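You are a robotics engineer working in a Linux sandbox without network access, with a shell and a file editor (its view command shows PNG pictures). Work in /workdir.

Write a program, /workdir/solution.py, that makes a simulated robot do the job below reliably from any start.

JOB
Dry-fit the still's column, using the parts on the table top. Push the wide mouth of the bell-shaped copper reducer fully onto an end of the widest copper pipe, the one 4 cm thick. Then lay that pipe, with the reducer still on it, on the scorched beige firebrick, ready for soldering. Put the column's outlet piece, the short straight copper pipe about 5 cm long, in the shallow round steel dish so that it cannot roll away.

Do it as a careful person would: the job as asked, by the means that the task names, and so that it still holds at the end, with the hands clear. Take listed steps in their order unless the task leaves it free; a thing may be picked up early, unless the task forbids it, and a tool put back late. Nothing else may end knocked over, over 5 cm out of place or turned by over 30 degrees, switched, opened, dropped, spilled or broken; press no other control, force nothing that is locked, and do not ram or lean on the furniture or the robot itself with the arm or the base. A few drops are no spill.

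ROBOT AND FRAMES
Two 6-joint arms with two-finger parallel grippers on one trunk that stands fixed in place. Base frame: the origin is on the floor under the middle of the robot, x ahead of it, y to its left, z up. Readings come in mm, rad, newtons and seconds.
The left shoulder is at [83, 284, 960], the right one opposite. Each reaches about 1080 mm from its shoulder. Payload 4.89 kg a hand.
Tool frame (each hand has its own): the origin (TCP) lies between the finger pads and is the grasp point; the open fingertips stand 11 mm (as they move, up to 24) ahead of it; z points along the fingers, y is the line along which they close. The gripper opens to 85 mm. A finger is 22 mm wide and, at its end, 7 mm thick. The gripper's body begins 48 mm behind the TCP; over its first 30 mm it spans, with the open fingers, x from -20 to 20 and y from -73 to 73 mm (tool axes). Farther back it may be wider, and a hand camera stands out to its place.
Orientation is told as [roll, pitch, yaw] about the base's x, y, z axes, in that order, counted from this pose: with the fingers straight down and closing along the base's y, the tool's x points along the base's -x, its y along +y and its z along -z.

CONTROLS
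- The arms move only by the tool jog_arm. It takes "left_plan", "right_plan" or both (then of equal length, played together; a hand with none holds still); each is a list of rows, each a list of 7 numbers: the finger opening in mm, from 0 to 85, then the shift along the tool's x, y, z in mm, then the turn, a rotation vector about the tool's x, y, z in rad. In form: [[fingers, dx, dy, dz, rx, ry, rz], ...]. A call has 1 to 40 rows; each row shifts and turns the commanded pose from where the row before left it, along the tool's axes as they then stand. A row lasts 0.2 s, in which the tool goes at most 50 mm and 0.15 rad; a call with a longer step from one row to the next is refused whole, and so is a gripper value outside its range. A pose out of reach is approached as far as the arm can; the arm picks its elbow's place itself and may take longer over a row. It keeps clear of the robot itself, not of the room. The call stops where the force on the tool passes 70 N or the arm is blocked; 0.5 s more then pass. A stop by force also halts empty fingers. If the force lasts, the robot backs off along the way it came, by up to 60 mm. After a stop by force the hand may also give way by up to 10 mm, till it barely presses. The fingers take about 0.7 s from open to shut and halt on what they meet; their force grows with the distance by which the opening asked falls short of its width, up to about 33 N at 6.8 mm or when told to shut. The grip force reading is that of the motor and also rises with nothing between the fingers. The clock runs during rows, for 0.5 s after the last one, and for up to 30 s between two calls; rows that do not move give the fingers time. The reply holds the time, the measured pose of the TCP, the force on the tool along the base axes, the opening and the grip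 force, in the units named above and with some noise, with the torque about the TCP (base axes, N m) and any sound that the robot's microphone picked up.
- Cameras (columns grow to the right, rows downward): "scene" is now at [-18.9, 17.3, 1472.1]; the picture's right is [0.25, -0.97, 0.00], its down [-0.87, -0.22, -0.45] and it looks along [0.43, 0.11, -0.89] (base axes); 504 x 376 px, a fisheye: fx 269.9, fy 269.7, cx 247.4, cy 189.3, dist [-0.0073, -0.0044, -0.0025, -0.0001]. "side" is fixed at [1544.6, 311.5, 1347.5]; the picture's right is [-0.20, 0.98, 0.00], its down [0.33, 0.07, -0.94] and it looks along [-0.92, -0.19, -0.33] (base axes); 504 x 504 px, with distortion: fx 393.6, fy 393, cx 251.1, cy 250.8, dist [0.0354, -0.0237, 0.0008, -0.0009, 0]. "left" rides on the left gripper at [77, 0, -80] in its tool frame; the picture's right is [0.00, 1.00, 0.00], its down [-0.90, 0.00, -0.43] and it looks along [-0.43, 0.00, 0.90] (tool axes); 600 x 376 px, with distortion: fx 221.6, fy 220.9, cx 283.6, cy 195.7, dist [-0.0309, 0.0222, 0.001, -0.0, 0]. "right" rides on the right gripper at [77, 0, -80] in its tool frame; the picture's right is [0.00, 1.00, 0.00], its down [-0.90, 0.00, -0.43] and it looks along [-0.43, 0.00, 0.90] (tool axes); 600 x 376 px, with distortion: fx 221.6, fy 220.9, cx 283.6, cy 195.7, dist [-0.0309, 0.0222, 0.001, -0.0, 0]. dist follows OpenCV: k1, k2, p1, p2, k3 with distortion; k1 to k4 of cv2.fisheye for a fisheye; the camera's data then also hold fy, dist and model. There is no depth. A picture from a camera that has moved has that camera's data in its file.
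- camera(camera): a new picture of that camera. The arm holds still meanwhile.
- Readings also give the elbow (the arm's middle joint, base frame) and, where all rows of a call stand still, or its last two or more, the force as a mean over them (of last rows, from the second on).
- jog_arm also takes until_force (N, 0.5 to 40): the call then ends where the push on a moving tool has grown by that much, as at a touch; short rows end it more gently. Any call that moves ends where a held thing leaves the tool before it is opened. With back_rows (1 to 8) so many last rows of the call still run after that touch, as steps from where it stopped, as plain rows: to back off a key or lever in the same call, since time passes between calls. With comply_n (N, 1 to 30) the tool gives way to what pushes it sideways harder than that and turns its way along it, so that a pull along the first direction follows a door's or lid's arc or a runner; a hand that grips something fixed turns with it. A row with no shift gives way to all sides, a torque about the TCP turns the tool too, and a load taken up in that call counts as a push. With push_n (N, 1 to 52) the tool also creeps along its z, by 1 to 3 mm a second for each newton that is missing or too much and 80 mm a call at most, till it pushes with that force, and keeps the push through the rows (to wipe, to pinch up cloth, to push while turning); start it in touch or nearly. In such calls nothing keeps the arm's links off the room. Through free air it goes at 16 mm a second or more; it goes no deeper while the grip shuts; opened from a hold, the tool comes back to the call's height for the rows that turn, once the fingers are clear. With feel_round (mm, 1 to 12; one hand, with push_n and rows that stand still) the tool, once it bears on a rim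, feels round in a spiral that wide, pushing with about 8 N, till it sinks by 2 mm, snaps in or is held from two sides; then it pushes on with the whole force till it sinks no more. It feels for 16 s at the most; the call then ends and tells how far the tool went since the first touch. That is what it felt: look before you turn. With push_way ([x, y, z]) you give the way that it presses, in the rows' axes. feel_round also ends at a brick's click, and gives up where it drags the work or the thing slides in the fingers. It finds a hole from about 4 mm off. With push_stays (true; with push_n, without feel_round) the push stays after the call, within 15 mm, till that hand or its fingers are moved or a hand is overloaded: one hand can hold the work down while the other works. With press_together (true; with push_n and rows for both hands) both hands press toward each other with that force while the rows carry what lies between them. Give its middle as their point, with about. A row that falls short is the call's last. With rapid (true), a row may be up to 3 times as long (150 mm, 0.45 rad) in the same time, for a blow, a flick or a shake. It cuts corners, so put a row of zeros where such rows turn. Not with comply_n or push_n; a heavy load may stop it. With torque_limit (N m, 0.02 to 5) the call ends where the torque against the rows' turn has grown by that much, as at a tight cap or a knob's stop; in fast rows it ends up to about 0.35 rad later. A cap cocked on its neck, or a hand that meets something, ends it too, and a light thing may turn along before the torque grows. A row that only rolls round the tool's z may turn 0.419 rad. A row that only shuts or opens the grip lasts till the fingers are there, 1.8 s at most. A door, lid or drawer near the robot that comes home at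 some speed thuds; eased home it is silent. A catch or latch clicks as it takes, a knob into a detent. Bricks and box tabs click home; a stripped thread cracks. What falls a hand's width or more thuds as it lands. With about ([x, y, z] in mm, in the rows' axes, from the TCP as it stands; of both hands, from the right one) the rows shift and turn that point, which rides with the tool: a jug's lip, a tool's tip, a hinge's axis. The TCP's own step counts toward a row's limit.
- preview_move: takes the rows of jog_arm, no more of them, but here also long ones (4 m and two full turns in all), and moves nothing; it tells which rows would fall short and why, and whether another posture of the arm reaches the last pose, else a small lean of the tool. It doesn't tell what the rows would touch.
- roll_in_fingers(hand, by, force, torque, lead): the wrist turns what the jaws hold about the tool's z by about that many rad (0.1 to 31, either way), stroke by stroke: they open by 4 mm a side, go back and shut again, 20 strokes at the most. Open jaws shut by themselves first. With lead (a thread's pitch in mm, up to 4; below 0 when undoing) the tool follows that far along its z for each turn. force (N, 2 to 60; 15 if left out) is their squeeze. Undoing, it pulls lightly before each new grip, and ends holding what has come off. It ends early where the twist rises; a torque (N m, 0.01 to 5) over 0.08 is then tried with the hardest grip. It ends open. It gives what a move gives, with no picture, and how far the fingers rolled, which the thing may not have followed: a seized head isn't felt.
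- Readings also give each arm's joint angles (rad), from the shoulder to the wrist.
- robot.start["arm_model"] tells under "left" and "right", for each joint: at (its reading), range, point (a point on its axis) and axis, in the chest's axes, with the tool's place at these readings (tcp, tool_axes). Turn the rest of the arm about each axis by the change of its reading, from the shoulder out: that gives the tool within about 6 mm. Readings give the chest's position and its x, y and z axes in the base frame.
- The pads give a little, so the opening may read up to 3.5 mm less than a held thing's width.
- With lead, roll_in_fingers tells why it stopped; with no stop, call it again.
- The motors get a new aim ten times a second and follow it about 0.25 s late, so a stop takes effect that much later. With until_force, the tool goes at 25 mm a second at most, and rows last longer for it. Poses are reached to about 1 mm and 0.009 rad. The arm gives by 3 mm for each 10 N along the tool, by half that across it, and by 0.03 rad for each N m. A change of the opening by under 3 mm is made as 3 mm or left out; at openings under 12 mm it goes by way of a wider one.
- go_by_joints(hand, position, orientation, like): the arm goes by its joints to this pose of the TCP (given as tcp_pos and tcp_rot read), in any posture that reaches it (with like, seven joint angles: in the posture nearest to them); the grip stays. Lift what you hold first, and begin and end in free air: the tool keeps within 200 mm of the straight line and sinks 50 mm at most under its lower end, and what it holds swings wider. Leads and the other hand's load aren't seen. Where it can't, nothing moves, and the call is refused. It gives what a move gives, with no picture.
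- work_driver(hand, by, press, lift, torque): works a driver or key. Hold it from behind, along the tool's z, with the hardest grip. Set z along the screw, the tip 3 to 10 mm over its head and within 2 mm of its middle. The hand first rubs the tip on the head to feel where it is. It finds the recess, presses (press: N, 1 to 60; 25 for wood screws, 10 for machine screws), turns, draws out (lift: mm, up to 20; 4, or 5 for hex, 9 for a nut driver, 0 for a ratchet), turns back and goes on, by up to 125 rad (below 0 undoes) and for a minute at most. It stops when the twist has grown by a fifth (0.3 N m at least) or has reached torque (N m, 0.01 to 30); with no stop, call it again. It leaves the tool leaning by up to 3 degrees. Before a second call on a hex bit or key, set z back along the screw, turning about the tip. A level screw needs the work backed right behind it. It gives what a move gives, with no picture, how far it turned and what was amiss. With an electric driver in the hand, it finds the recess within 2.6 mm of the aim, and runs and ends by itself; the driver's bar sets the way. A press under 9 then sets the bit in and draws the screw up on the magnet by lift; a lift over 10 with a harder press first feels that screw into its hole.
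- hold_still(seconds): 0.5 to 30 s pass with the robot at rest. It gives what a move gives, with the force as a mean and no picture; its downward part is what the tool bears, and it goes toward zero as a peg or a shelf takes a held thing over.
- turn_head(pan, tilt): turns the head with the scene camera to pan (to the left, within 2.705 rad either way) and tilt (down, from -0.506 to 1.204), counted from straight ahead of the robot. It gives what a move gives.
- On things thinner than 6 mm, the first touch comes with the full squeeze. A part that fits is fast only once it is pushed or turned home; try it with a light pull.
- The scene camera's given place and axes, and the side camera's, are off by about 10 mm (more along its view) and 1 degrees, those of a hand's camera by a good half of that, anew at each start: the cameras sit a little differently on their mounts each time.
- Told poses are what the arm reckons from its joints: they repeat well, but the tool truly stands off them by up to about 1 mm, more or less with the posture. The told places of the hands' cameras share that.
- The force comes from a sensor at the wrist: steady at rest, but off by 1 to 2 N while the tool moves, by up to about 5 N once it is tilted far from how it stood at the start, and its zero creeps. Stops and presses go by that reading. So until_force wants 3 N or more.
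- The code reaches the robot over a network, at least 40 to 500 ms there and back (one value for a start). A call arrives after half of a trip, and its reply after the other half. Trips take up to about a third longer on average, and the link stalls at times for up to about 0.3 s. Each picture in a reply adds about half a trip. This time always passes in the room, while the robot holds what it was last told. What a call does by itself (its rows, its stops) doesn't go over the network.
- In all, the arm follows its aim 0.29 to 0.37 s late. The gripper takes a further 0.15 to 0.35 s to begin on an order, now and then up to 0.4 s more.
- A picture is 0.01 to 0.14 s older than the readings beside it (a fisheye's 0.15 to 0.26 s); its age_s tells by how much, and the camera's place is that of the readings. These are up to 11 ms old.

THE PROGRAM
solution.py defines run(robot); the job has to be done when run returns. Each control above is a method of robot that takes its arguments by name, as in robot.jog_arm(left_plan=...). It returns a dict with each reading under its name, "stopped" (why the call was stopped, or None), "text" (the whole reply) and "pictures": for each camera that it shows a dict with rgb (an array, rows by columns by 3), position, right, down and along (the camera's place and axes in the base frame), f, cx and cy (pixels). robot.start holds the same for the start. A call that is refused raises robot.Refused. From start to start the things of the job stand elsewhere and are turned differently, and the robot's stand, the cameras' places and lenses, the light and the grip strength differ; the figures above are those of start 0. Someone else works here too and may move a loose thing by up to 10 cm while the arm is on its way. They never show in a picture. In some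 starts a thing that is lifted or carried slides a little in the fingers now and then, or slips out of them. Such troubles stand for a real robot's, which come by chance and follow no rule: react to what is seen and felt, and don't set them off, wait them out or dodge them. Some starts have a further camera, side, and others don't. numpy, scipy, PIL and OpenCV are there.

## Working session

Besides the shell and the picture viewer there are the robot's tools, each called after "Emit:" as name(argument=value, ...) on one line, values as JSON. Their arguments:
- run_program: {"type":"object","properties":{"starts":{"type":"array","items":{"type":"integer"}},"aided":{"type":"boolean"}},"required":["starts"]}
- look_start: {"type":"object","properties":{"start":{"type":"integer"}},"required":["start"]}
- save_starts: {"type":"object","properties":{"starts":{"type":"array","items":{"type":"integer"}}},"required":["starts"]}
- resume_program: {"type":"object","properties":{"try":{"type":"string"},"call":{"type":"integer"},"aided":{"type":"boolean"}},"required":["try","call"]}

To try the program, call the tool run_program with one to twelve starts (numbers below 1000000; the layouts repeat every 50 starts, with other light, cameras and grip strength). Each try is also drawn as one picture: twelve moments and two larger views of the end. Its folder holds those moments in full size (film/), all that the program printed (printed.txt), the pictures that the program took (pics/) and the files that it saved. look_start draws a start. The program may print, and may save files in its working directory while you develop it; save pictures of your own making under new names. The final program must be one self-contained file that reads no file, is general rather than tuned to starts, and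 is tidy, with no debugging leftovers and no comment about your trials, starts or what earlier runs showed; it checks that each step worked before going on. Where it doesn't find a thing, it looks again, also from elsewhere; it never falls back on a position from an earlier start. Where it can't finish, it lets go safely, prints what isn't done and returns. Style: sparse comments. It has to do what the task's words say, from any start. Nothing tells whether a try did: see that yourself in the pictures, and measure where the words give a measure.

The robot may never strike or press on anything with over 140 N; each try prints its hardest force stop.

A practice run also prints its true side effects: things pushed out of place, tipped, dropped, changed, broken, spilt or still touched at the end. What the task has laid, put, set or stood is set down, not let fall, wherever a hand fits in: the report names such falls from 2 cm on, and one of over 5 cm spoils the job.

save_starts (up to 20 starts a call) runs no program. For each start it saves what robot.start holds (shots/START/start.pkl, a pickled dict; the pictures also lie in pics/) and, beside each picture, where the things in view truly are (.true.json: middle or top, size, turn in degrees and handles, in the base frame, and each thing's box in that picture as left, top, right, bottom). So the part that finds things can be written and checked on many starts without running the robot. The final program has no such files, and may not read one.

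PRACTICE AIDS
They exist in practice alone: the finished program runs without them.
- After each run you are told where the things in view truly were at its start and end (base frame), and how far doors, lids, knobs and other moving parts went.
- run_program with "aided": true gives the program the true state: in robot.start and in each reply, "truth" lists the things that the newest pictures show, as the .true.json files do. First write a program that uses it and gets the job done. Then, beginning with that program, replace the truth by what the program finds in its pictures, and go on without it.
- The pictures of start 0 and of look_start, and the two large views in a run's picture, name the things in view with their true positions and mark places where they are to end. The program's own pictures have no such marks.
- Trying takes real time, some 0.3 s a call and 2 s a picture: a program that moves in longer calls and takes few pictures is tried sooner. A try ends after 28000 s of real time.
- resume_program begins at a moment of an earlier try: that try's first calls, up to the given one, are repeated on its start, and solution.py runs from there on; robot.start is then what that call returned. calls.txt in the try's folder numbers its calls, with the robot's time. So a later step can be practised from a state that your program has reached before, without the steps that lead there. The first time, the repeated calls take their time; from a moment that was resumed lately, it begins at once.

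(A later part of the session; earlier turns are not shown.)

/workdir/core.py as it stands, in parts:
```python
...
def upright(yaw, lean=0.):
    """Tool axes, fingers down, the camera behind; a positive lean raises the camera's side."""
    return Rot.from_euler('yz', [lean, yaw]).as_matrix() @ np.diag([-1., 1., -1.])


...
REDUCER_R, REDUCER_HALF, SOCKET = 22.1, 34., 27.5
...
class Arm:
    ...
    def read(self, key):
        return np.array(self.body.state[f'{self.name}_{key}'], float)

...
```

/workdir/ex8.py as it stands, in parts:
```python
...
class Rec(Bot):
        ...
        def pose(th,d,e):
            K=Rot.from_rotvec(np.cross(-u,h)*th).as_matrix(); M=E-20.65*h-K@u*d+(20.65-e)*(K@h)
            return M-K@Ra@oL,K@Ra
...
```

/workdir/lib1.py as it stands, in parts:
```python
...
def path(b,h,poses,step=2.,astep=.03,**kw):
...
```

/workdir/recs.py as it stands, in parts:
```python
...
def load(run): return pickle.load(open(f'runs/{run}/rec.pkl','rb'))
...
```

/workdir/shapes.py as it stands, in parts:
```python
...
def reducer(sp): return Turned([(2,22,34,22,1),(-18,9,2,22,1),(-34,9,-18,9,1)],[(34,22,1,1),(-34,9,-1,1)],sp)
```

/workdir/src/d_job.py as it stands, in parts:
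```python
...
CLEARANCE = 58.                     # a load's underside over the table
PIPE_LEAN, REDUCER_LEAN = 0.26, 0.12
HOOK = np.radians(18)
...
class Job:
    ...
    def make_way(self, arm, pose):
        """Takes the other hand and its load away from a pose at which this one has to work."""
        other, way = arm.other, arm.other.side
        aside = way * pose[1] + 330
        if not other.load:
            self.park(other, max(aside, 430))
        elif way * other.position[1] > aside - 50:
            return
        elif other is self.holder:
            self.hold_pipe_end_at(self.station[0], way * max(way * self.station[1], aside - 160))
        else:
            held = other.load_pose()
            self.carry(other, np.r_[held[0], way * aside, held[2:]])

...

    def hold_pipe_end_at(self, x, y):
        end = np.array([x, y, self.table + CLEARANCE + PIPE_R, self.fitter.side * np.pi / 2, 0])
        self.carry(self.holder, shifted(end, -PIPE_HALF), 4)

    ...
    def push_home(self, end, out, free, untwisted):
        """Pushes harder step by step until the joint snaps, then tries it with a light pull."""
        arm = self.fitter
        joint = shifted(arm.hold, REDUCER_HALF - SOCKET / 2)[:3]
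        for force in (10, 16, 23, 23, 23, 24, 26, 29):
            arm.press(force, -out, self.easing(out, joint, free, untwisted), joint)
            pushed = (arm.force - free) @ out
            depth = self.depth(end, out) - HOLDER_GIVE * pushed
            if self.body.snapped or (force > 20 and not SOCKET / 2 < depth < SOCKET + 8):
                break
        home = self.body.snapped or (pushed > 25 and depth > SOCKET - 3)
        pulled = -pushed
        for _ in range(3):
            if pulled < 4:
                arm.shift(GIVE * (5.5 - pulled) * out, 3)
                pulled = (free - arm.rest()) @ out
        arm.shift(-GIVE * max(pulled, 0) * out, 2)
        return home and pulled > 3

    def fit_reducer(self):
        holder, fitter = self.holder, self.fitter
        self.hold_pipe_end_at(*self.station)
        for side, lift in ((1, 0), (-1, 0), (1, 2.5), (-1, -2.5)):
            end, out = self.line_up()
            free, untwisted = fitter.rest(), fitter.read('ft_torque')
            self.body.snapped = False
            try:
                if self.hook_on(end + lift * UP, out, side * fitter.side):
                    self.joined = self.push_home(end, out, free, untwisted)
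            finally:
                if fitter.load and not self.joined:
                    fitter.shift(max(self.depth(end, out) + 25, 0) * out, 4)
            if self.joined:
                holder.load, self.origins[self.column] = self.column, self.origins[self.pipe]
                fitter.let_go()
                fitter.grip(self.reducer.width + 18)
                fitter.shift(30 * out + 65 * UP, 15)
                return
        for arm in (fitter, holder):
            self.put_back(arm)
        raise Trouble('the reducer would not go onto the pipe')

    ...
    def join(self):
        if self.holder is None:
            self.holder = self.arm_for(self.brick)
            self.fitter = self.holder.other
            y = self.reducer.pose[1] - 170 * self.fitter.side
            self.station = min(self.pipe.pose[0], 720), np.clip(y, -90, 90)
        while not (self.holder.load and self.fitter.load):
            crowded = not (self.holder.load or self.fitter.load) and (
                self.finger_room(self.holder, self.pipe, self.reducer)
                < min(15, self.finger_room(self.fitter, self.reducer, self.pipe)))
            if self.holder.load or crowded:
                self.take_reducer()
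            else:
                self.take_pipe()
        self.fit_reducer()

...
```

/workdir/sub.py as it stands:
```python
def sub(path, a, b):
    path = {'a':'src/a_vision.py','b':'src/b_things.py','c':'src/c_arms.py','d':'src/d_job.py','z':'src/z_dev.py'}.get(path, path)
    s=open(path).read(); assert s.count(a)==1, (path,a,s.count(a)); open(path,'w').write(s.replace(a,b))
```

```bash
cd /workdir; python3 summ.py 033
```

```text
== runs/033_start151 ["table 891.0 mounts ['[77.25, 3.65, -76.87]', '[73.35, 1.03, -81.22]']"]
Swide :0.44@703,-62 Sreduc:0.31@774,13/0.17@742,25 Sshort:0.30@863,179/0.14@821,329 Sfireb:0.66@602,-429/0.28@1013,-659 Sdish:0.49@574,409/0.21@980,-601 wide :0.46 stwide stwide lift:T gf40.7 reduc:0.49 stleft stleft lift:T gf40.1 p8 hook:T p10 p16 [184.4 snap] p23 push:T fireb:0.47 pipe :0.39 short:0.30 stshort stshort lift:T gf40.9 dish:0.40 short:0.32
== runs/033_start156 ["table 891.0 mounts ['[77.57, 2.8, -87.44]', '[76.35, -5.55, -89.8]']"]
Swide :0.40@704,38 Sreduc:0.41@774,114/0.18@743,125 Sshort:0.25@864,280/0.16@716,513 Sfireb:0.65@601,-329/0.20@1009,-558 Sdish:0.44@581,516/0.15@1000,-517 wide :0.43 stwide wide :0.16 Swide :0.38@754,-8 wide :0.37 stwide stwide lift:T gf33.9 reduc:0.49 stleft stleft lift:T gf33.1 p8 hook:T p10 p16 [163.4 snap] p23 push:T fireb:0.47 pipe :0.41 short:0.29 stshort stshort lift:T gf34.1 dish:0.37 short:0.18
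== runs/033_start160 ["table 889.5 mounts ['[72.37, 3.95, -78.73]', '[77.62, -10.12, -84.24]']"]
Swide :0.34@653,-11 Sreduc:0.33@723,66/0.18@691,77 Sshort:0.23@813,233/0.15@768,383 Sfireb:0.68@550,-378/0.24@966,-601 Sdish:0.42@530,473/0.24@937,-560 wide :0.43 stwide stwide lift:T gf28.6 reduc:0.46 stleft stleft lift:T gf28.7 p8 hook:T p10 p16 [144.3 snap] p23 push:T fireb:0.46 pipe :0.42 short:0.30 stshort stshort lift:T gf29.0 dish:0.37 short:0.18
== runs/033_start163 ["table 891.0 mounts ['[78.53, 2.53, -83.48]', '[78.49, 4.34, -83.4]']"]
Swide :0.44@704,-64 Sreduc:0.33@775,12/0.17@743,23 Sshort:0.29@864,178/0.16@822,328 Sfireb:0.67@600,-430/0.24@1006,-660 Sdish:0.44@570,433/0.20@977,-601 wide :0.44 stwide stwide lift:T gf41.3 reduc:0.51 stleft stleft lift:T gf41.5 p8 hook:T p10 p16 [174.4 snap] p23 push:T fireb:0.46 pipe :0.39 short:0.30 stshort stshort lift:T gf42.1 dish:0.39 short:0.28
== runs/033_start169 ["table 891.0 mounts ['[70.75, 1.88, -76.31]', '[87.85, -1.19, -88.6]']"]
Swide :0.40@703,-12 Sreduc:0.36@774,64/0.17@742,76 Sshort:0.13@819,382/0.12@857,231 Sfireb:0.67@600,-378/0.22@1004,-610 Sdish:0.48@586,466/0.17@980,-561 wide :0.42 stwide stwide lift:T gf40.3 reduc:0.51 stleft stleft lift:T gf40.3 p8 hook:T p10 p16 [160.6 snap] p23 push:T fireb:0.47 pipe :0.43 short:0.14 Sshort:0.20@858,237/0.07@811,474 short:0.33 stshort stshort lift:T gf40.6 dish:0.39 short:0.29
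== runs/033_start172 ["table 891.0 mounts ['[74.58, -1.66, -86.93]', '[72.51, -3.97, -82.6]']"]
Swide :0.43@704,-13 Sreduc:0.39@775,62/0.19@742,73 Sshort:0.28@857,227/0.14@879,442 Sfireb:0.68@601,-381/0.40@1003,-612 Sdish:0.49@600,446/0.22@984,-564 wide :0.47 stwide wide :0.12 Swide :0.42@735,-68 wide :0.40 stwide stwide lift:T gf30.6 reduc:0.51 stleft stleft lift:T gf31.0 p8 hook:T p10 p16 p23 [159.3 snap] p23 push:T fireb:0.47 pipe :0.41 short:0.28 stshort stshort lift:T gf30.8 dish:0.41 [236.7 TROUBLE in set_down the short pipe slipped out of the fingers] Sshort:0.31@604,450/0.13@845,443 short:0.27 stshort stshort lift:T gf30.6 dish:0.41 short:0.25
== runs/033_start177 ["table 891.0 mounts ['[75.36, -0.89, -78.33]', '[71.52, -1.91, -72.26]']"]
Swide :0.42@702,-12 Sreduc:0.38@773,63/0.19@740,74 Sshort:0.20@854,226/0.13@817,379 Sfireb:0.65@601,-380/0.29@1006,-610 Sdish:0.47@580,483/0.17@985,-561 wide :0.47 stwide stwide lift:T gf37.3 reduc:0.50 stleft stleft [135.2 TROUBLE in lift the reducer slipped out of the fingers] Sreduc:0.42@768,84/0.18@701,-141 reduc:0.48 stleft stleft lift:T gf36.5 p8 hook:T p10 p16 [221.1 snap] p23 push:T fireb:0.44 pipe :0.42 short:0.30 stshort short:-0.06 Sshort:0.31@921,181/0.03@816,366 short:0.31 stshort stshort lift:T gf37.4 dish:0.41 short:0.29
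== runs/033_start181 ["table 891.0 mounts ['[74.14, 0.45, -89.05]', '[73.29, 0.68, -75.39]']"]
Swide :0.40@705,-12/0.13@525,-396 Sreduc:0.38@775,63/0.18@743,74 Sshort:0.25@858,228/0.13@819,379 Sfireb:0.66@602,-380/0.30@1005,-610 Sdish:0.48@576,463/0.21@980,-561 wide :0.47 stwide stwide lift:T gf41.3 reduc:0.51 stleft stleft lift:T gf41.4 p8 hook:T p10 p16 p23 p23 p23 p24 p26 p29 push:F p8 hook:T p10 p16 p23 p23 p23 p24 p26 p29 push:T fireb:0.46 pipe :0.40 short:0.30 stshort stshort lift:T gf41.5 dish:0.39 short:0.30
== runs/033_start184 ["table 889.5 mounts ['[77.43, -0.42, -82.83]', '[71.06, -1.63, -84.52]']"]
Swide :0.41@704,-14/0.12@522,-398 Sreduc:0.35@776,62/0.16@744,74 Sshort:0.17@859,228/0.14@818,379 Sfireb:0.65@599,-382/0.43@1002,-613 Sdish:0.49@590,451/0.17@985,-564 wide :0.51 stwide wide :0.10 Swide :0.27@642,-70 wide :0.47 stwide stwide [113.4 TROUBLE in lift the wide pipe slipped out of the fingers] Swide :0.43@640,-128 wide :0.48 stwide stwide lift:T gf40.0 reduc:0.49 stleft stleft lift:T gf40.7 p8 hook:T p10 p16 [219.5 snap] p23 push:T fireb:0.41 pipe :0.35 short:0.27 stshort stshort lift:T gf40.9 dish:0.41 short:0.27
== runs/033_start188 ["table 891.0 mounts ['[70.31, -3.73, -78.67]', '[85.46, -1.34, -82.4]']"]
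Swide :0.42@701,-13 Sreduc:0.35@772,62/0.17@740,74 Sshort:0.32@861,228/0.12@816,378 Sfireb:0.66@600,-380/0.32@1008,-611 Sdish:0.45@590,475/0.18@982,-561 wide :0.39 stwide wide :0.13 Swide :0.25@646,-13 wide :0.44 stwide stwide lift:T gf39.7 reduc:0.51 stleft stleft lift:T gf39.4 p8 hook:T p10 p16 p23 [173.1 snap] p23 push:T fireb:0.49 pipe :0.38 short:0.32 stshort stshort lift:T gf40.1 dish:0.39 short:0.31
```

```bash
cd /workdir && awk '/line_up/{f=1} f' runs/033_start181/log.txt | awk '/ join /{exit} 1' | cut -c1-170 | grep -v "shot"; echo; awk '/line_up/{f=1} f' runs/033_start188/log.txt | awk '/ join /{exit} 1' | cut -c1-170 | grep -v "shot"
```

```text
 159.5    50 line_up -> ([706.11, -93.19, 975.65],[0.01, 0.99, 0.11]) 
 162.2    50 rest left -> [0.0, -0.4, -0.8] Ty -0.030
 166.9    50 rest left -> [0.0, -0.2, -0.6] Ty -0.009
 169.4    50 press -> None 4 [695.1, -78.6, 979.2] F [0.1, 2.7, 0.5] T [-0.06, 0.05, 0.04]
 174.2    50 press -> None 4 [704.4, -79.6, 980.3] F [-4.7, 3.6, -1.2] T [0.03, -0.27, -0.32]
 179.8    50 press -> None 5 [704.0, -91.7, 978.5] F [2.6, 1.2, -0.5] T [-0.05, -0.02, 0.06]
 179.8    50 depth -> 15.34 
 182.9    50 press -> None 8 [703.3, -102.8, 976.6] F [4.6, 4.1, 0.1] T [-0.1, 0.05, 0.13]
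 182.9    50 depth -> 26.59 
 182.9    50 hook_on [706.11, -93.19, 975.65] [0.01, 0.99, 0.11] 1 -> True 
 184.5    50 press -> None 10 [703.3, -103.6, 976.3] F [4.3, 6.2, 0.3] T [-0.13, 0.05, 0.07]
 184.5    50 depth -> 27.42 
 185.8    50 press -> None 16 [702.9, -104.3, 976.2] F [4.9, 8.0, 0.7] T [-0.11, 0.02, 0.11]
 185.8    50 depth -> 28.13 
 187.2    50 press -> None 23 [703.0, -105.2, 975.4] F [4.8, 10.4, 1.4] T [-0.09, 0.0, 0.1]
 187.2    50 depth -> 29.11 
 188.7    50 press -> None 23 [702.5, -105.6, 975.0] F [5.5, 12.1, 1.9] T [-0.12, 0.02, 0.14]
 188.7    50 depth -> 29.55 
 190.2    50 press -> None 23 [702.3, -106.1, 974.5] F [6.0, 13.3, 1.9] T [-0.12, -0.02, 0.17]
 190.2    50 depth -> 30.12 
 191.5    50 press -> None 24 [701.9, -107.1, 974.4] F [5.8, 15.8, 2.2] T [-0.13, -0.07, 0.11]
 191.5    50 depth -> 31.12 
 192.8    50 press -> None 26 [701.8, -108.1, 973.5] F [6.4, 17.6, 2.7] T [-0.15, -0.02, 0.16]
 192.8    50 depth -> 32.22 
 194.2    50 press -> None 29 [701.1, -108.2, 973.6] F [7.0, 19.7, 2.4] T [-0.16, 0.01, 0.16]
 194.2    50 depth -> 32.30 
 198.0    50 rest left -> [8.3, -3.3, 1.0] Ty -0.048
 201.0    50 rest left -> [7.8, -1.6, 1.1] Ty 0.043
 204.1    50 rest left -> [7.1, -3.2, 1.1] Ty -0.068
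 205.5    50 push_home [706.11, -93.19, 975.65] [0.01, 0.99, 0.11] [0.0, -0.4, -0.8] [0.03, 0.01, 0.0] -> False 
 205.5    50 depth -> 19.37 
 209.1    50 see_load right -> True [18.7, -0.2, 10.8, 179.4, 9.5]
 209.1    50 see_load left -> True [-15.9, 0.2, 5.1, -0.5, -11.6]
 213.8    50 see_load left -> True [-16.2, 0.1, 4.9, -0.3, -10.5]
 216.9    51 see_load left -> True [-15.9, 0.2, 8.3, -0.4, -13.8]
 216.9    51 find_pipe_end -> ([705.2, -92.71, 974.61],[0.0, 0.99, 0.11]) 
 219.9    51 see_load left -> True [-16.3, 0.1, 8.9, -0.3, -14.4]
 219.9    52 find_pipe_end -> ([704.76, -92.94, 975.41],[0.0, 0.99, 0.12]) 
 219.9    52 line_up -> ([704.76, -92.94, 975.41],[0.0, 0.99, 0.12]) 
 222.8    52 rest left -> [0.4, -0.7, -0.4] Ty -0.069
 227.4    52 rest left -> [0.7, -0.2, -0.5] Ty 0.035
 230.0    52 press -> None 4 [717.0, -80.0, 982.0] F [0.4, 3.6, -0.3] T [-0.02, 0.09, -0.02]
 234.7    52 press -> None 4 [708.1, -80.1, 982.1] F [5.6, 3.3, -0.2] T [0.1, 0.39, 0.25]
 240.2    52 press -> None 5 [706.9, -91.2, 981.4] F [-1.7, 0.1, -0.6] T [0.06, 0.13, -0.02]
 240.2    52 depth -> 13.60 
 242.9    52 press -> None 8 [706.8, -103.6, 979.4] F [-1.7, 2.9, 0.5] T [-0.1, 0.09, -0.02]
 242.9    52 depth -> 26.17 
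 242.9    52 hook_on [704.76, -92.94, 975.41] [0.0, 0.99, 0.12] -1 -> True 
 245.6    52 press -> None 10 [705.9, -105.5, 979.0] F [0.1, 8.1, 0.5] T [-0.09, 0.14, 0.12]
 245.6    52 depth -> 28.13 
 247.9    52 press -> None 16 [705.9, -107.5, 978.3] F [-0.1, 13.7, 0.8] T [0.07, 0.1, 0.02]
 247.9    52 depth -> 30.21 
 249.5    52 press -> None 23 [705.5, -108.8, 977.5] F [-0.2, 16.8, 1.4] T [0.1, 0.05, -0.05]
 249.5    52 depth -> 31.62 
 251.1    52 press -> None 23 [705.1, -109.6, 977.3] F [1.1, 18.7, 2.1] T [0.06, 0.11, 0.03]
 251.1    52 depth -> 32.44 
 253.2    52 press -> None 23 [705.0, -110.4, 976.5] F [1.9, 21.3, 2.1] T [0.06, 0.15, 0.12]
 253.2    52 depth -> 33.34 
 255.2    52 press -> None 24 [705.0, -111.0, 977.1] F [2.4, 22.7, 2.1] T [0.13, 0.18, 0.15]
 255.2    52 depth -> 33.87 
 256.7    52 press -> None 26 [704.6, -111.5, 976.9] F [2.2, 24.6, 1.6] T [0.16, 0.1, 0.05]
 256.7    52 depth -> 34.39 
 258.2    52 press -> None 29 [704.7, -111.9, 976.5] F [1.9, 26.1, 2.3] T [0.05, 0.11, 0.05]
 258.2    52 depth -> 34.85 
 262.5    52 rest left -> [5.9, -5.7, -0.3] Ty -0.377
 264.0    52 push_home [704.76, -92.94, 975.41] [0.0, 0.99, 0.12] [0.4, -0.7, -0.4] [0.07, 0.07, 0.02] -> True 

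 142.6    53 line_up -> ([700.08, -91.35, 969.1],[0.01, 1.0, -0.0]) 
 144.5    53 rest left -> [-1.2, -0.2, -1.6] Ty -0.020
 148.1    53 rest left -> [-0.5, 0.6, -1.7] Ty 0.092
 150.3    53 press -> None 4 [687.7, -78.3, 972.6] F [-0.5, 0.6, -1.2] T [-0.07, -0.08, 0.0]
 154.7    53 press -> None 4 [697.5, -80.7, 972.4] F [-3.9, 4.3, -0.9] T [-0.05, -0.05, -0.15]
 159.9    53 press -> None 5 [697.2, -88.5, 972.4] F [3.2, 1.0, -0.9] T [0.03, -0.06, 0.06]
 159.9    53 depth -> 11.79 
 162.7    53 press -> None 8 [697.3, -99.3, 972.4] F [3.9, 1.5, -0.2] T [-0.1, -0.03, 0.08]
 162.7    53 depth -> 22.59 
 162.7    53 hook_on [700.08, -91.35, 969.1] [0.01, 1.0, -0.0] 1 -> True 
 165.3    53 press -> None 10 [699.5, -104.8, 972.3] F [0.5, 6.1, -1.0] T [0.14, -0.12, 0.04]
 165.3    53 depth -> 28.12 
 167.9    53 press -> None 16 [700.3, -108.0, 972.4] F [-0.8, 15.4, -3.0] T [-0.2, -0.18, -0.16]
 167.9    53 depth -> 31.27 
 170.5    53 press -> None 23 [701.3, -110.7, 971.6] F [-0.9, 22.6, -3.1] T [-0.12, -0.21, -0.17]
 170.5    53 depth -> 34.00 
 173.1    53 heard: snap
 173.1    53 press -> None 23 [700.9, -111.9, 970.4] F [0.2, 22.8, -4.8] T [0.01, -0.35, -0.2]
 173.1    53 depth -> 35.23 
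 176.5    53 rest left -> [3.6, -7.9, -4.7] Ty -0.470
 177.9    53 push_home [700.08, -91.35, 969.1] [0.01, 1.0, -0.0] [-1.2, -0.2, -1.6] [0.02, -0.17, -0.02] -> True 
```

```bash
cd /workdir && awk '$2>158 && $2<266' runs/033_start181/calls.txt | tr '\n' ';'; echo; awk '$1>120 && $1<160' runs/033_start181/log.txt | cut -c1-150 | grep -v "  shot"; python3 - <<'EOF'
import glob,re
for f in sorted(glob.glob('/workdir/runs/0[23]*/log.txt')):
    L=open(f).read().split('\n')
    out=[];prev=None
    for l in L:
        w=l.split()
        if len(w)<3: continue
        if w[2]=='press' and prev is not None and int(w[5])>=10:
            out.append(f"{w[5]}:{float(w[0])-prev:.1f}")
        if w[2]=='heard:' and 'snap' in l: out.append('SNAP')
        if w[2]=='push_home': out.append('='+w[-1])
        if w[2] in('press',): prev=float(w[0])
    print(f.split('/')[-2],' '.join(out))
EOF
```

```text
68 159.5 s jog_arm;69 159.9 s camera;70 162.2 s jog_arm;71 164.1 s jog_arm;72 165.4 s jog_arm;73 166.9 s jog_arm;74 169.4 s jog_arm;75 174.2 s jog_arm;76 179.8 s jog_arm;77 182.9 s jog_arm;78 184.5 s jog_arm;79 185.8 s jog_arm;80 187.2 s jog_arm;81 188.7 s jog_arm;82 190.2 s jog_arm;83 191.5 s jog_arm;84 192.8 s jog_arm;85 194.2 s jog_arm;86 196.5 s jog_arm;87 198.0 s jog_arm;88 199.5 s jog_arm;89 201.0 s jog_arm;90 202.6 s jog_arm;91 204.1 s jog_arm;92 205.5 s jog_arm;93 209.1 s jog_arm;94 209.6 s camera;95 210.5 s camera;96 212.1 s jog_arm;97 213.8 s jog_arm;98 214.3 s camera;99 216.9 s jog_arm;100 217.5 s camera;101 219.9 s jog_arm;102 220.3 s camera;103 222.8 s jog_arm;104 224.5 s jog_arm;105 225.8 s jog_arm;106 227.4 s jog_arm;107 230.0 s jog_arm;108 234.7 s jog_arm;109 240.2 s jog_arm;110 242.9 s jog_arm;111 245.6 s jog_arm;112 247.9 s jog_arm;113 249.5 s jog_arm;114 251.1 s jog_arm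;115 253.2 s jog_arm;116 255.2 s jog_arm;117 256.7 s jog_arm;118 258.2 s jog_arm;119 260.9 s jog_arm;120 262.5 s jog_arm;121 264.0 s jog_arm;
 127.1    48 settle reducer 0.51 [775.1, 62.9, 910.2, 161.2, 18.8] [0.54, 0.52, 0.6, 0.48] red 0.13
 127.1    48 locate left reducer -> None [775.1, 62.9, 910.2, 161.2, 18.8]
 129.9    48 still_there left reducer -> True 
 134.9    48 feel_to left [759.89, 68.1, 917.62] 5 -> False [760.1, 69.1, 916.7] F [0.0, 0.5, 0.1]
 134.9    48 still_there left reducer -> True 
 137.4    48 rest left -> [0.1, 0.7, 0.1] Ty -0.004
 143.5    48 rest left -> [-0.5, 0.4, -1.2] Ty -0.057
 145.3    48 lift left reducer -> True gap 44.0 gf 41.4 F [-0.4, 0.6, -0.8] T [-0.08, -0.03, -0.02]
 145.3    48 pick left reducer -> None 
 146.8    49 see_load right -> True [14.6, -0.0, 7.9, 179.8, 11.2]
 146.8    49 see_load left -> True [-15.9, -0.0, 3.0, -0.1, -8.1]
 153.6    49 see_load left -> True [-16.0, -0.1, 4.9, 0.1, -10.6]
 156.5    49 see_load left -> True [-16.1, -0.1, 4.9, -0.0, -10.6]
 156.5    49 find_pipe_end -> ([706.03, -93.28, 975.67],[0.01, 0.99, 0.1]) 
 159.5    50 see_load left -> True [-16.2, -0.1, 5.3, 0.0, -11.3]
 159.5    50 find_pipe_end -> ([706.11, -93.19, 975.65],[0.01, 0.99, 0.11]) 
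 159.5    50 line_up -> ([706.11, -93.19, 975.65],[0.01, 0.99, 0.11]) 
020_start15 10:2.6 16:2.5 SNAP 23:2.6 =True
020_start18 10:2.8 16:2.8 SNAP 23:2.8 =True
020_start3 10:2.7 16:2.6 23:2.6 23:2.7 23:2.6 24:2.6 SNAP 26:2.7 =True
020_start5 10:2.6 16:2.6 23:2.6 23:2.6 SNAP 23:2.9 =True
020_start7 10:2.8 16:2.8 SNAP 23:2.7 =True
020_start9 10:2.7 16:2.9 23:2.7 23:2.7 SNAP 23:3.0 =True
021_start1 10:2.7 16:2.7 SNAP 23:2.8 =True
021_start10 
021_start4 10:2.8 16:2.8 SNAP 23:2.8 =True
021_start8 10:3.0 16:2.8 23:2.8 23:2.8 SNAP 23:2.9 =True
022_start2 10:2.5 16:2.6 23:2.5 23:2.5 SNAP 23:2.6 =True
022_start20 10:2.7 16:2.7 23:2.8 SNAP 23:2.7 =True
022_start23 10:2.9 16:2.9 23:2.9 23:2.9 23:2.9 24:2.9 SNAP 26:2.9 =True
023_start15 10:2.8 16:2.5 SNAP 23:2.8 =True
024_start11 10:2.6 16:2.6 SNAP 23:2.5 =True
024_start13 10:2.4 16:2.5 SNAP 23:2.4 =True
024_start14 10:2.7 16:2.8 SNAP 23:2.6 =True
025_start66 10:2.6 16:2.5 SNAP 23:2.6 =True
025_start67 10:2.6 16:2.6 23:2.6 SNAP 23:2.6 =True
025_start69 10:2.6 16:2.5 SNAP 23:2.6 =True
025_start71 10:2.8 16:2.8 SNAP 23:2.8 =True
025_start72 10:2.7 16:2.6 23:2.7 SNAP 23:2.6 =True
025_start75 10:2.7 16:2.7 SNAP 23:2.9 =True
025_start76 10:2.7 16:2.6 23:2.7 SNAP 23:2.7 =True
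025_start77 10:2.6 16:2.8 SNAP 23:2.6 =True
025_start78 10:3.0 16:2.9 SNAP 23:3.0 =True
025_start79 10:2.9 16:2.9 23:2.9 23:2.8 SNAP 23:2.9 =True
028_start40 10:2.6 16:2.7 23:2.6 23:2.6 23:2.7 SNAP 24:2.6 =True
028_start48 10:2.8 16:2.7 SNAP 23:2.8 =True
028_start75 10:2.7 16:2.7 SNAP 23:2.7 =True
029_start40 10:2.6 16:2.7 23:2.6 23:2.6 23:2.6 24:2.7 SNAP 26:2.6 =True
029_start48 10:2.7 16:2.7 SNAP 23:2.8 =True
029_start80 10:2.5 16:2.5 23:2.5 23:2.5 SNAP 23:2.5 =True
031_start108 10:2.7 16:2.6 SNAP 23:2.7 =True
031_start117 10:2.5 16:2.5 SNAP 23:2.6 =True
032_start108 10:2.7 16:2.6 SNAP 23:2.7 =True
032_start117 10:2.5 16:2.6 23:2.5 SNAP 23:2.6 =True
033_start151 10:2.9 16:2.9 SNAP 23:2.9 =True
033_start156 10:2.6 16:2.7 SNAP 23:2.6 =True
033_start160 10:2.4 16:2.5 SNAP 23:2.5 =True
033_start163 10:2.7 16:2.7 SNAP 23:2.7 =True
033_start169 10:2.6 16:2.8 SNAP 23:2.7 =True
033_start172 10:2.5 16:2.4 23:2.5 SNAP 23:2.5 =True
033_start177 10:2.8 16:2.7 SNAP 23:2.8 =True
033_start181 10:1.6 16:1.3 23:1.4 23:1.5 23:1.5 24:1.3 26:1.3 29:1.4 =False 10:2.7 16:2.3 23:1.6 23:1.6 23:2.1 24:2.0 26:1.5 29:1.5 =True
033_start184 10:2.6 16:2.7 SNAP 23:2.6 =True
033_start188 10:2.6 16:2.6 23:2.6 SNAP 23:2.6 =True
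```

```bash
cd /workdir && cat > solution.py <<'EOF'
import numpy as np
from scipy.spatial.transform import Rotation as Rot
def run(robot):
    s = robot.start
    axes = Rot.from_euler('xyz', s['left_tcp_rot']).as_matrix() @ np.diag([-1., 1, -1])
    out = np.array([0.01, 0.99, 0.11])
    print(s['left_tcp_pos'], s['left_tcp_rot'], s['left_joint angles'], s['right_joint angles'], s['right_tcp_pos'])
    way = (-out @ axes).tolist()
    sh = np.array([1.7, 0, 0.2]) @ axes / 4
    r = robot.jog_arm(left_plan=[[0, *sh, 0, 0, 0]] * 4 + [[0] * 7] * 5, push_n=10, push_way=way, about=[-36., 0, 9])
    print(r['text'])
    r = robot.jog_arm(left_plan=[[0] * 7] * 9, push_n=16, push_way=way)
    print(r['text'])
    print(s['arm_model']['left']['range'])
EOF
```

```text
(no output)
```

Emit:
resume_program(try="033_start181", call=77)

```text
start 181: the program ran to its end; ended at 186 s after 2 calls; force stops 0; side effects: column pipe is still touched; reducer is still touched; picture: runs/034_start181/film.png
truly, at the start (base frame, mm): wide copper pipe middle [703.0, -13.0, 911.0], turned -94.0 degrees; firebrick top [600.0, -380.0, 922.0], turned 90.0 degrees; short copper pipe middle [864.0, 230.0, 898.0], turned -5.0 degrees; steel parts dish middle [576.0, 464.0, 912.0], turned 16.0 degrees; medium copper pipe middle [626.0, 242.0, 901.0], turned -23.0 degrees; 29 cm thin copper pipe middle [688.0, 204.0, 898.0], turned -22.0 degrees; seventh bend of the large copper sheet middle [728.0, 247.0, 890.0], turned to 0.0 degrees (shut 0.0, open 45.0); eighth bend of the large copper sheet middle [728.0, 304.0, 890.0], turned to -0.0 degrees (shut 0.0, open 45.0); large copper sheet middle [728.0, 191.0, 890.0], turned 90.0 degrees; ninth bend of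 the large copper sheet middle [728.0, 361.0, 890.0], turned to -0.0 degrees (shut 0.0, open 45.0); sixth bend of the large copper sheet middle [728.0, 134.0, 890.0], turned to 0.0 degrees (shut 0.0, open 45.0); tenth bend of the large copper sheet middle [728.0, 418.0, 890.0], turned to -0.0 degrees (shut 0.0, open 45.0); copper tee middle [727.0, 463.0, 909.0], turned -40.0 degrees; copper tee middle [752.0, 442.0, 902.0], turned -35.0 degrees; fifth bend of the large copper sheet middle [728.0, 77.0, 890.0], turned to -0.0 degrees (shut 0.0, open 45.0); eleventh bend of the large copper sheet middle [728.0, 474.0, 890.0], turned to -0.0 degrees (shut 0.0, open 45.0)
truly, at the end (base frame, mm): wide copper pipe middle [704.0, -248.0, 959.0], turned 0.0 degrees; firebrick top [600.0, -380.0, 922.0], turned 90.0 degrees; short copper pipe middle [864.0, 230.0, 898.0], turned -5.0 degrees; steel parts dish middle [576.0, 464.0, 912.0], turned 16.0 degrees; copper reducer coupling middle [703.0, -88.0, 977.0], turned 0.0 degrees; second bend of the large copper sheet middle [728.0, -93.0, 890.0], turned to -0.0 degrees (shut 0.0, open 45.0); first bend of the large copper sheet middle [728.0, -150.0, 890.0], turned to -0.0 degrees (shut 0.0, open 45.0); third bend of the large copper sheet middle [728.0, -36.0, 890.0], turned to 0.0 degrees (shut 0.0, open 45.0); fourth bend of the large copper sheet middle [728.0, 21.0, 890.0], turned to -0.0 degrees (shut 0.0, open 45.0); firebrick middle [600.0, -380.0, 906.0], turned 90.0 degrees; fifth bend of the large copper sheet middle [728.0, 77.0, 890.0], turned to -0.0 degrees (shut 0.0, open 45.0); c-shaped copper sheet middle [895.0, -237.0, 890.0], turned 90.0 degrees; sixth bend of the large copper sheet middle [728.0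, 134.0, 890.0], turned to 0.0 degrees (shut 0.0, open 45.0); large copper sheet middle [728.0, 191.0, 890.0], turned 90.0 degrees; 29 cm thin copper pipe middle [688.0, 204.0, 898.0], turned -22.0 degrees; medium copper pipe middle [626.0, 242.0, 901.0], turned -23.0 degrees
truly, parts that move: seventh bend of the large copper sheet turns from 0 (shut) to 45 (open) degrees: 0 at the start, 0 to 0 on the way, 0 at the end; eighth bend of the large copper sheet turns from 0 (shut) to 45 (open) degrees: -0 at the start, -0 to -0 on the way, -0 at the end; ninth bend of the large copper sheet turns from 0 (shut) to 45 (open) degrees: -0 at the start, -0 to -0 on the way, -0 at the end; sixth bend of the large copper sheet turns from 0 (shut) to 45 (open) degrees: 0 at the start, 0 to 0 on the way, 0 at the end; tenth bend of the large copper sheet turns from 0 (shut) to 45 (open) degrees: -0 at the start, -0 to -0 on the way, -0 at the end; fifth bend of the large copper sheet turns from 0 (shut) to 45 (open) degrees: -0 at the start, -0 to -0 on the way, -0 at the end; eleventh bend of the large copper sheet turns from 0 (shut) to 45 (open) degrees: -0 at the start, -0 to -0 on the way, -0 at the end; fourth bend of the large copper sheet turns from 0 (shut) to 45 (open) degrees: -0 at the start, -0 to -0 on the way, -0 at the end
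[703.4, -102.6, 976.6] [0.023, -0.305, 1.569] [0.59, 1.229, 0.0, 0.019, 1.056, 1.812, 2.187] [-0.014, 0.428, 0.0, 1.504, 1.929, 1.311, -1.588] [704.6, -232.3, 973.3]
time: 184.5
left_tcp_pos: [703.4, -103.1, 976.3]
left_tcp_rot: [0.023, -0.307, 1.566]
left_wrist_force: [4.8, 5.9, 0.2]
left_ft_torque: [-0.13, 0.04, 0.16]
left_finger_gap: 44.0
left_gripper_force: 41.5
left_joint angles: [0.592, 1.229, 0.0, 0.023, 1.058, 1.812, 2.183]
left_elbow: [388.9, 191.0, 1103.1]
left hand out of reach, approached as far as the arm can: row 2 (row 2: joint 3 at its end (1 is at the shoulder); short by 0.0 mm and 0.0 rad)
right_tcp_pos: [704.6, -232.8, 973.2]
right_tcp_rot: [0.0, -0.26, 1.574]
right_wrist_force: [-4.7, -5.4, -4.5]
right_ft_torque: [-0.04, -0.03, 0.41]
right_finger_gap: 40.7
right_gripper_force: 41.7
right_joint angles: [-0.014, 0.428, 0.0, 1.504, 1.927, 1.311, -1.59]
right_elbow: [236.2, -415.0, 1347.0]
left joints allow a turn about the tool's z of: [5.236, -0.873]
chest position: [-0.0, 0.1, 960.0]
chest axes: [[1.0, 0.0, -0.0001], [0.0, 1.0, 0.0], [0.0001, 0.0, 1.0]]
head pan, tilt: [0.099, 0.602]
time: 185.8
left_tcp_pos: [702.6, -103.9, 975.8]
left_tcp_rot: [0.023, -0.307, 1.567]
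left_wrist_force: [5.8, 7.6, 0.4]
left_ft_torque: [-0.09, -0.01, 0.19]
left_finger_gap: 44.0
left_gripper_force: 41.6
left_joint angles: [0.592, 1.222, 0.0, 0.037, 1.066, 1.812, 2.187]
left_elbow: [388.1, 190.9, 1104.9]
left hand out of reach, approached as far as the arm can: row 1 (row 1: joint 3 at its end (1 is at the shoulder); short by 0.0 mm and 0.0 rad)
right_tcp_pos: [704.3, -233.4, 972.9]
right_tcp_rot: [0.002, -0.258, 1.578]
right_wrist_force: [-6.0, -6.9, -4.8]
right_ft_torque: [-0.07, -0.02, 0.55]
right_finger_gap: 40.7
right_gripper_force: 41.5
right_joint angles: [-0.014, 0.428, 0.0, 1.504, 1.927, 1.312, -1.592]
right_elbow: [235.9, -416.0, 1347.0]
left joints allow a turn about the tool's z of: [5.236, -0.873]
chest position: [-0.0, 0.1, 960.0]
chest axes: [[1.0, 0.0, -0.0002], [0.0, 1.0, 0.0], [0.0002, 0.0, 1.0]]
head pan, tilt: [0.099, 0.602]
[[-2.96706, 2.96706], [-1.65806, 1.95477], [0.0, 0.0], [0.03491, 2.86234], [-1.15192, 4.76475], [-2.96706, 2.96706], [-3.05433, 3.05433]]
```

```bash
cd /workdir; ls shots | head -3; python3 - <<'EOF'
import pickle,numpy as np
np.set_printoptions(suppress=True,precision=3,linewidth=160)
import glob
s=pickle.load(open(sorted(glob.glob('shots/*/start.pkl'))[0],'rb'))
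for a in ('left','right'):
    m=s['arm_model'][a]
    for k,v in m.items(): print(a,k,np.array(v).round(3).tolist())
print(s['chest position'], s['chest axes'])
EOF
grep -rn "REACH\|WRIST" --include=*.py . -l | head; grep -n "def fk\|def ik" *.py tmp/*.py | head
```

```text
0
1
10
left at [-0.164, 0.014, 0.0, 1.495, 1.509, 1.571, -0.164]
left range [[-2.967, 2.967], [-1.658, 1.955], [0.0, 0.0], [0.035, 2.862], [-1.152, 4.765], [-2.967, 2.967], [-3.054, 3.054]]
left point [[60.0, 420.0, 0.0], [82.6, 283.9, 0.0], [82.6, 283.9, 0.0], [67.0, 414.1, 425.0], [453.0, 478.0, 449.1], [473.8, 352.7, 449.1], [572.4, 369.1, 349.0]]
left axis [[0.0, 0.0, -1.0], [-0.164, 0.987, 0.0], [0.0, 0.0, 0.0], [-0.164, 0.987, 0.0], [0.164, -0.987, 0.0], [0.987, 0.164, -0.0], [0.0, -0.0, 1.0]]
./src/c_arms.py
./core.py
./tmp/final_030.py
./tmp/core_020.py
./tmp/core_018.py
./tmp/core_025.py
./tmp/final_026.py
./runs/030_start126/solution.py
./runs/030_start139/solution.py
./runs/033_start160/solution.pyTraceback (most recent call last):
  File "<stdin>", line 7, in <module>
numpy._core._exceptions._UFuncOutputCastingError: Cannot cast ufunc 'multiply' output from dtype('float64') to dtype('bool') with casting rule 'same_kind'
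```

```bash
cd /workdir && cat > tmp/ik.py <<'EOF'
import pickle,numpy as np,sys
sys.path.insert(0,'/workdir')
from scipy.spatial.transform import Rotation as Rot
from scipy.optimize import least_squares
import core
np.set_printoptions(suppress=True,precision=2,linewidth=160)
S=pickle.load(open('/workdir/shots/0/start.pkl','rb'))
def fk(a,q):
    m=S['arm_model'][a]
    p=np.array(m['tcp'],float); R=np.array(m['tool_axes'],float).T
    for i in range(6,-1,-1):
        r=Rot.from_rotvec(np.array(m['axis'][i])*(q[i]-m['at'][i])).as_matrix()
        c=np.array(m['point'][i]); p=c+r@(p-c); R=r@R
    return p+S['chest position'],R
def ik(a,p,R,q0):
    def res(x):
        q=np.insert(x,2,0); pp,RR=fk(a,q)
        return np.r_[pp-p,300*Rot.from_matrix(RR@R.T).as_rotvec()]
    lo,hi=np.delete(np.array(S['arm_model'][a]['range']),2,0).T
    r=least_squares(res,np.clip(np.delete(q0,2),lo+.01,hi-.01),bounds=(lo,hi))
    return np.insert(r.x,2,0),np.linalg.norm(r.fun)
if __name__=='__main__':
    for a in ('left','right'):
        for k,v in S['arm_model'][a].items(): print(a,k,v)
    print(fk('left',[0.59, 1.229, 0.0, 0.019, 1.056, 1.812, 2.187]))
    print(Rot.from_euler('xyz',[0.023, -0.305, 1.569]).as_matrix()@np.diag([-1.,1,-1]))
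EOF
python3 tmp/ik.py
```

```text
left at [-0.16424, 0.01396, 0.0, 1.49522, 1.50901, 1.57097, -0.16424]
left range [[-2.96706, 2.96706], [-1.65806, 1.95477], [0.0, 0.0], [0.03491, 2.86234], [-1.15192, 4.76475], [-2.96706, 2.96706], [-3.05433, 3.05433]]
left point [[60.0, 420.0, 0.0], [82.6, 283.9, 0.0], [82.6, 283.9, 0.0], [67.0, 414.1, 425.0], [453.0, 478.0, 449.1], [473.8, 352.7, 449.1], [572.4, 369.1, 349.0]]
left axis [[0.0, 0.0, -1.0], [-0.1635, 0.9866, 0.0], [0.0, 0.0, 0.0], [-0.1635, 0.9866, 0.0], [0.1635, -0.9866, 0.0], [0.9866, 0.1635, -0.0003], [0.0004, -0.0002, 1.0]]
left slides [False, False, False, False, False, False, False]
left tcp [572.4, 369.1, 207.0]
left tool_axes [[-1.0, 0.0, 0.0004], [0.0, 1.0, 0.0002], [-0.0004, 0.0002, -1.0]]
right at [0.37298, -0.01169, 0.0, 1.4001, 1.38858, 1.5708, 0.37263]
right range [[-2.96706, 2.96706], [-1.65806, 1.95477], [0.0, 0.0], [0.03491, 2.86234], [-1.15192, 4.76475], [-2.96706, 2.96706], [-3.05433, 3.05433]]
right point [[60.0, -420.0, 0.0], [9.7, -291.5, 0.0], [9.7, -291.5, 0.0], [52.8, -415.3, 425.0], [411.8, -274.8, 496.1], [365.5, -156.5, 496.1], [458.7, -120.1, 396.2]]
right axis [[0.0, 0.0, 1.0], [-0.3645, 0.9312, 0.0], [0.0, 0.0, 0.0], [-0.3645, 0.9312, 0.0], [0.3645, -0.9312, 0.0], [-0.9312, -0.3645, -0.0004], [0.0003, 0.0002, -1.0]]
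right slides [False, False, False, False, False, False, False]
right tcp [458.7, -120.0, 254.1]
right tool_axes [[-1.0, -0.0004, -0.0003], [-0.0004, 1.0, 0.0002], [0.0003, 0.0002, -1.0]]
(array([ 703.42, -102.54,  976.99]), array([[-0.  , -1.  , -0.02],
       [-0.95, -0.01,  0.3 ],
       [-0.3 ,  0.02, -0.95]]))
[[-0.   -1.   -0.02]
 [-0.95 -0.01  0.3 ]
 [-0.3   0.02 -0.95]]
```

```bash
cd /workdir && cat > tmp/ik2.py <<'EOF'
from ik import *
qL=np.array([0.59, 1.0, 0.0, 0.5, 1.3, 1.812, 2.187]); qR=np.array([-0.014, 0.428, 0.0, 1.504, 1.929, 1.311, -1.588])
for x in (704,660,620,580):
  for y in (-90,-50,0):
    row=[]
    for lean in (-0.14,-0.3,-0.45):
        e=[]
        for yaw,dx,dy in ((0,0,-20),(0.31,10,15),(-0.31,-10,15)):
            q,err=ik('left',np.array([x+dx,y+dy,975.]),core.upright(np.pi/2+yaw,lean),qL)
            e.append(f'{q[3]:.2f}' if err<0.5 else f'-{err:.0f}mm')
        row.append('/'.join(e))
    q,err=ik('right',np.array([x,y-141,975.]),core.upright(np.pi/2,-0.26),qR)
    print(x,y,'  '.join(row),' holder',q,round(err))
EOF
cd tmp && python3 ik2.py; cd ..; grep -h "line_up ->" runs/0[23]*/log.txt | sed 's/.*-> //' | awk -F'[][,]' '{printf "%.0f,%.0f,%.0f r%s  ", $2,$3,$4,$9} END{print ""}'
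```

```text
704 -90 0.51/0.57/0.81  0.09/-1mm/0.72  -17mm/-24mm/0.63  holder [-0.01  0.43  0.    1.5   1.93  1.31 -1.58] 0
704 -50 0.71/0.75/0.95  0.51/0.48/0.88  0.21/-4mm/0.82  holder [ 0.05  0.45  0.    1.48  1.94  1.31 -1.52] 0
704 0 0.90/0.91/1.09  0.76/0.72/1.04  0.61/0.49/1.00  holder [ 0.13  0.48  0.    1.43  1.94  1.31 -1.44] 0
660 -90 0.76/0.80/0.99  0.55/0.55/0.90  0.24/0.03/0.82  holder [-0.01  0.33  0.    1.64  1.97  1.31 -1.58] 0
660 -50 0.91/0.94/1.11  0.76/0.75/1.05  0.58/0.51/0.98  holder [ 0.05  0.35  0.    1.61  1.98  1.31 -1.51] 0
660 0 1.07/1.09/1.24  0.95/0.93/1.19  0.82/0.75/1.15  holder [ 0.14  0.39  0.    1.57  1.99  1.31 -1.43] 0
620 -90 0.92/0.97/1.12  0.75/0.76/1.04  0.56/0.52/0.97  holder [-0.01  0.24  0.    1.76  2.    1.31 -1.58] 0
620 -50 1.06/1.09/1.23  0.92/0.92/1.17  0.77/0.73/1.11  holder [ 0.06  0.27  0.    1.73  2.01  1.31 -1.51] 0
620 0 1.20/1.22/1.36  1.09/1.08/1.31  0.98/0.93/1.26  holder [ 0.14  0.31  0.    1.69  2.03  1.31 -1.42] 0
580 -90 1.05/1.10/1.23  0.90/0.92/1.16  0.74/0.73/1.08  holder [-0.01  0.15  0.    1.87  2.02  1.31 -1.59] 0
580 -50 1.18/1.22/1.34  1.05/1.06/1.28  0.92/0.90/1.22  holder [ 0.06  0.18  0.    1.84  2.04  1.31 -1.51] 0
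580 0 1.32/1.34/1.47  1.21/1.21/1.42  1.10/1.07/1.37  holder [ 0.15  0.22  0.    1.79  2.06  1.31 -1.41] 0
657,-57,966 r -0.01  701,-88,971 r 0.01  704,-59,970 r 0.02  700,-92,972 r 0.07  702,-59,967 r -0.01  702,-91,969 r -0.01  701,-91,970 r 0.01  705,-90,968 r -0.0  706,-92,970 r 0.01  701,-91,970 r 0.0  653,-93,967 r -0.01  701,-58,970 r -0.01  701,-58,971 r -0.02  656,-56,966 r -0.01  703,2,970 r 0.01  702,-91,968 r -0.02  652,-58,969 r 0.01  705,-59,969 r 0.0  705,-92,968 r -0.0  702,-90,969 r 0.01  702,-92,966 r -0.01  703,-91,974 r 0.02  653,-92,969 r 0.01  702,-57,969 r 0.0  705,-90,968 r 0.0  701,-90,970 r -0.01  703,-92,970 r -0.0  654,-92,970 r 0.03  655,-91,967 r -0.0  654,-92,968 r 0.0  653,-94,977 r 0.12  653,-92,968 r -0.01  705,-59,968 r -0.01  703,-55,968 r -0.01  705,-57,967 r -0.01  703,-90,970 r 0.0  705,-91,967 r 0.0  703,-91,970 r 0.0  705,-57,968 r -0.0  655,-90,972 r 0.02  701,-90,970 r 0.01  704,-91,969 r -0.0  703,-92,967 r -0.01  702,-91,970 r -0.01  706,-93,976 r 0.11  705,-93,975 r 0.12  704,-89,973 r 0.06  700,-91,969 r -0.0  
```

```bash
cd /workdir && python3 - <<'EOF'
p='src/d_job.py'; s=open(p).read()
def rep(a,b):
    global s
    assert s.count(a)==1,a
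    s=s.replace(a,b)
rep("""            self.hold_pipe_end_at(self.station[0], way * max(way * self.station[1], aside - 160))
""","""            self.hold_pipe_end_at(way * max(aside - 160, 0))
""")
rep("""    def hold_pipe_end_at(self, x, y):
        end = np.array([x, y, self.table""","""    def hold_pipe_end_at(self, y):
        end = np.array([self.station, y, self.table""")
rep("self.hold_pipe_end_at(*self.station)","self.hold_pipe_end_at(0)")
rep("""            y = self.reducer.pose[1] - 170 * self.fitter.side
            self.station = min(self.pipe.pose[0], 720), np.clip(y, -90, 90)
""","""            self.station = min(self.pipe.pose[0], FARTHEST_JOINT)
""")
rep("""PIPE_LEAN, REDUCER_LEAN""","""FARTHEST_JOINT = 700.               # so far ahead, both arms still have reach to spare for pushing
PIPE_LEAN, REDUCER_LEAN""")
rep("""        home = self.body.snapped or (pushed > 25 and depth > SOCKET - 3)
        pulled""","""        if not self.body.snapped:
            return False
        pulled""")
rep("return home and pulled > 3","return self.body.snapped and pulled > 3")
open(p,'w').write(s)
EOF
for s in 156 160 172 163; do grep -B3 "settle short" runs/033_start$s/log.txt | tail -4 | cut -c1-150; done; grep -h "settle short" runs/0[23]*/log.txt | awk '{z=$9+0; if (z>908 && z<916) printf "%s ", $6} END{print ""}'
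```

```text
 248.9    55   shot 53 left [537.9, 539.6, 995.0]
 250.6    55   shot 54 left [627.2, 534.5, 995.6]
 252.1    55   shot 55 left [581.1, 527.4, 985.5]
 252.1    55 settle short pipe 0.18 [581.1, 515.1, 912.6, 86.7, 0.5] [0.37, 0.45, 0.54, 0.11] red 0.13
 223.0    51   shot 46 left [579.4, 494.3, 998.6]
 224.4    51   shot 47 left [487.9, 490.9, 998.1]
 225.6    51   shot 48 left [535.2, 482.3, 988.8]
 225.6    51 settle short pipe 0.18 [535.3, 472.6, 912.4, 88.0, 1.1] [0.34, 0.4, 0.51, 0.11] red 0.13
 277.6    59   shot 64 left [558.3, 473.4, 1000.2]
 279.2    59   shot 65 left [647.0, 461.0, 1000.8]
 280.4    59   shot 66 left [601.8, 457.7, 990.6]
 280.4    59 settle short pipe 0.25 [599.2, 447.8, 910.5, 83.0, 0.0] [0.4, 0.49, 0.5, 0.16] red 0.13
 274.9    52   shot 46 left [526.8, 462.5, 996.9]
 277.7    52   shot 47 left [615.3, 450.3, 996.3]
 280.3    52   shot 48 left [571.6, 445.3, 986.3]
 280.3    52 settle short pipe 0.28 [568.3, 434.5, 911.4, 83.3, 0.9] [0.39, 0.47, 0.51, 0.17] red 0.13
0.26 0.27 0.28 0.28 0.15 0.29 0.28 0.26 0.29 0.29 0.29 0.23 0.30 0.31 0.32 0.32 0.31 0.31 0.30 0.27 0.24 0.21 0.33 0.29 0.31 0.22 0.29 0.28 0.32 0.28 0.30 0.27 0.32 0.32 0.31 0.31 0.32 0.28 0.31 0.32 0.30 0.28 0.30 0.32 0.18 0.18 0.28 0.29 0.27 0.25 0.29 0.30 0.27 0.31 
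```

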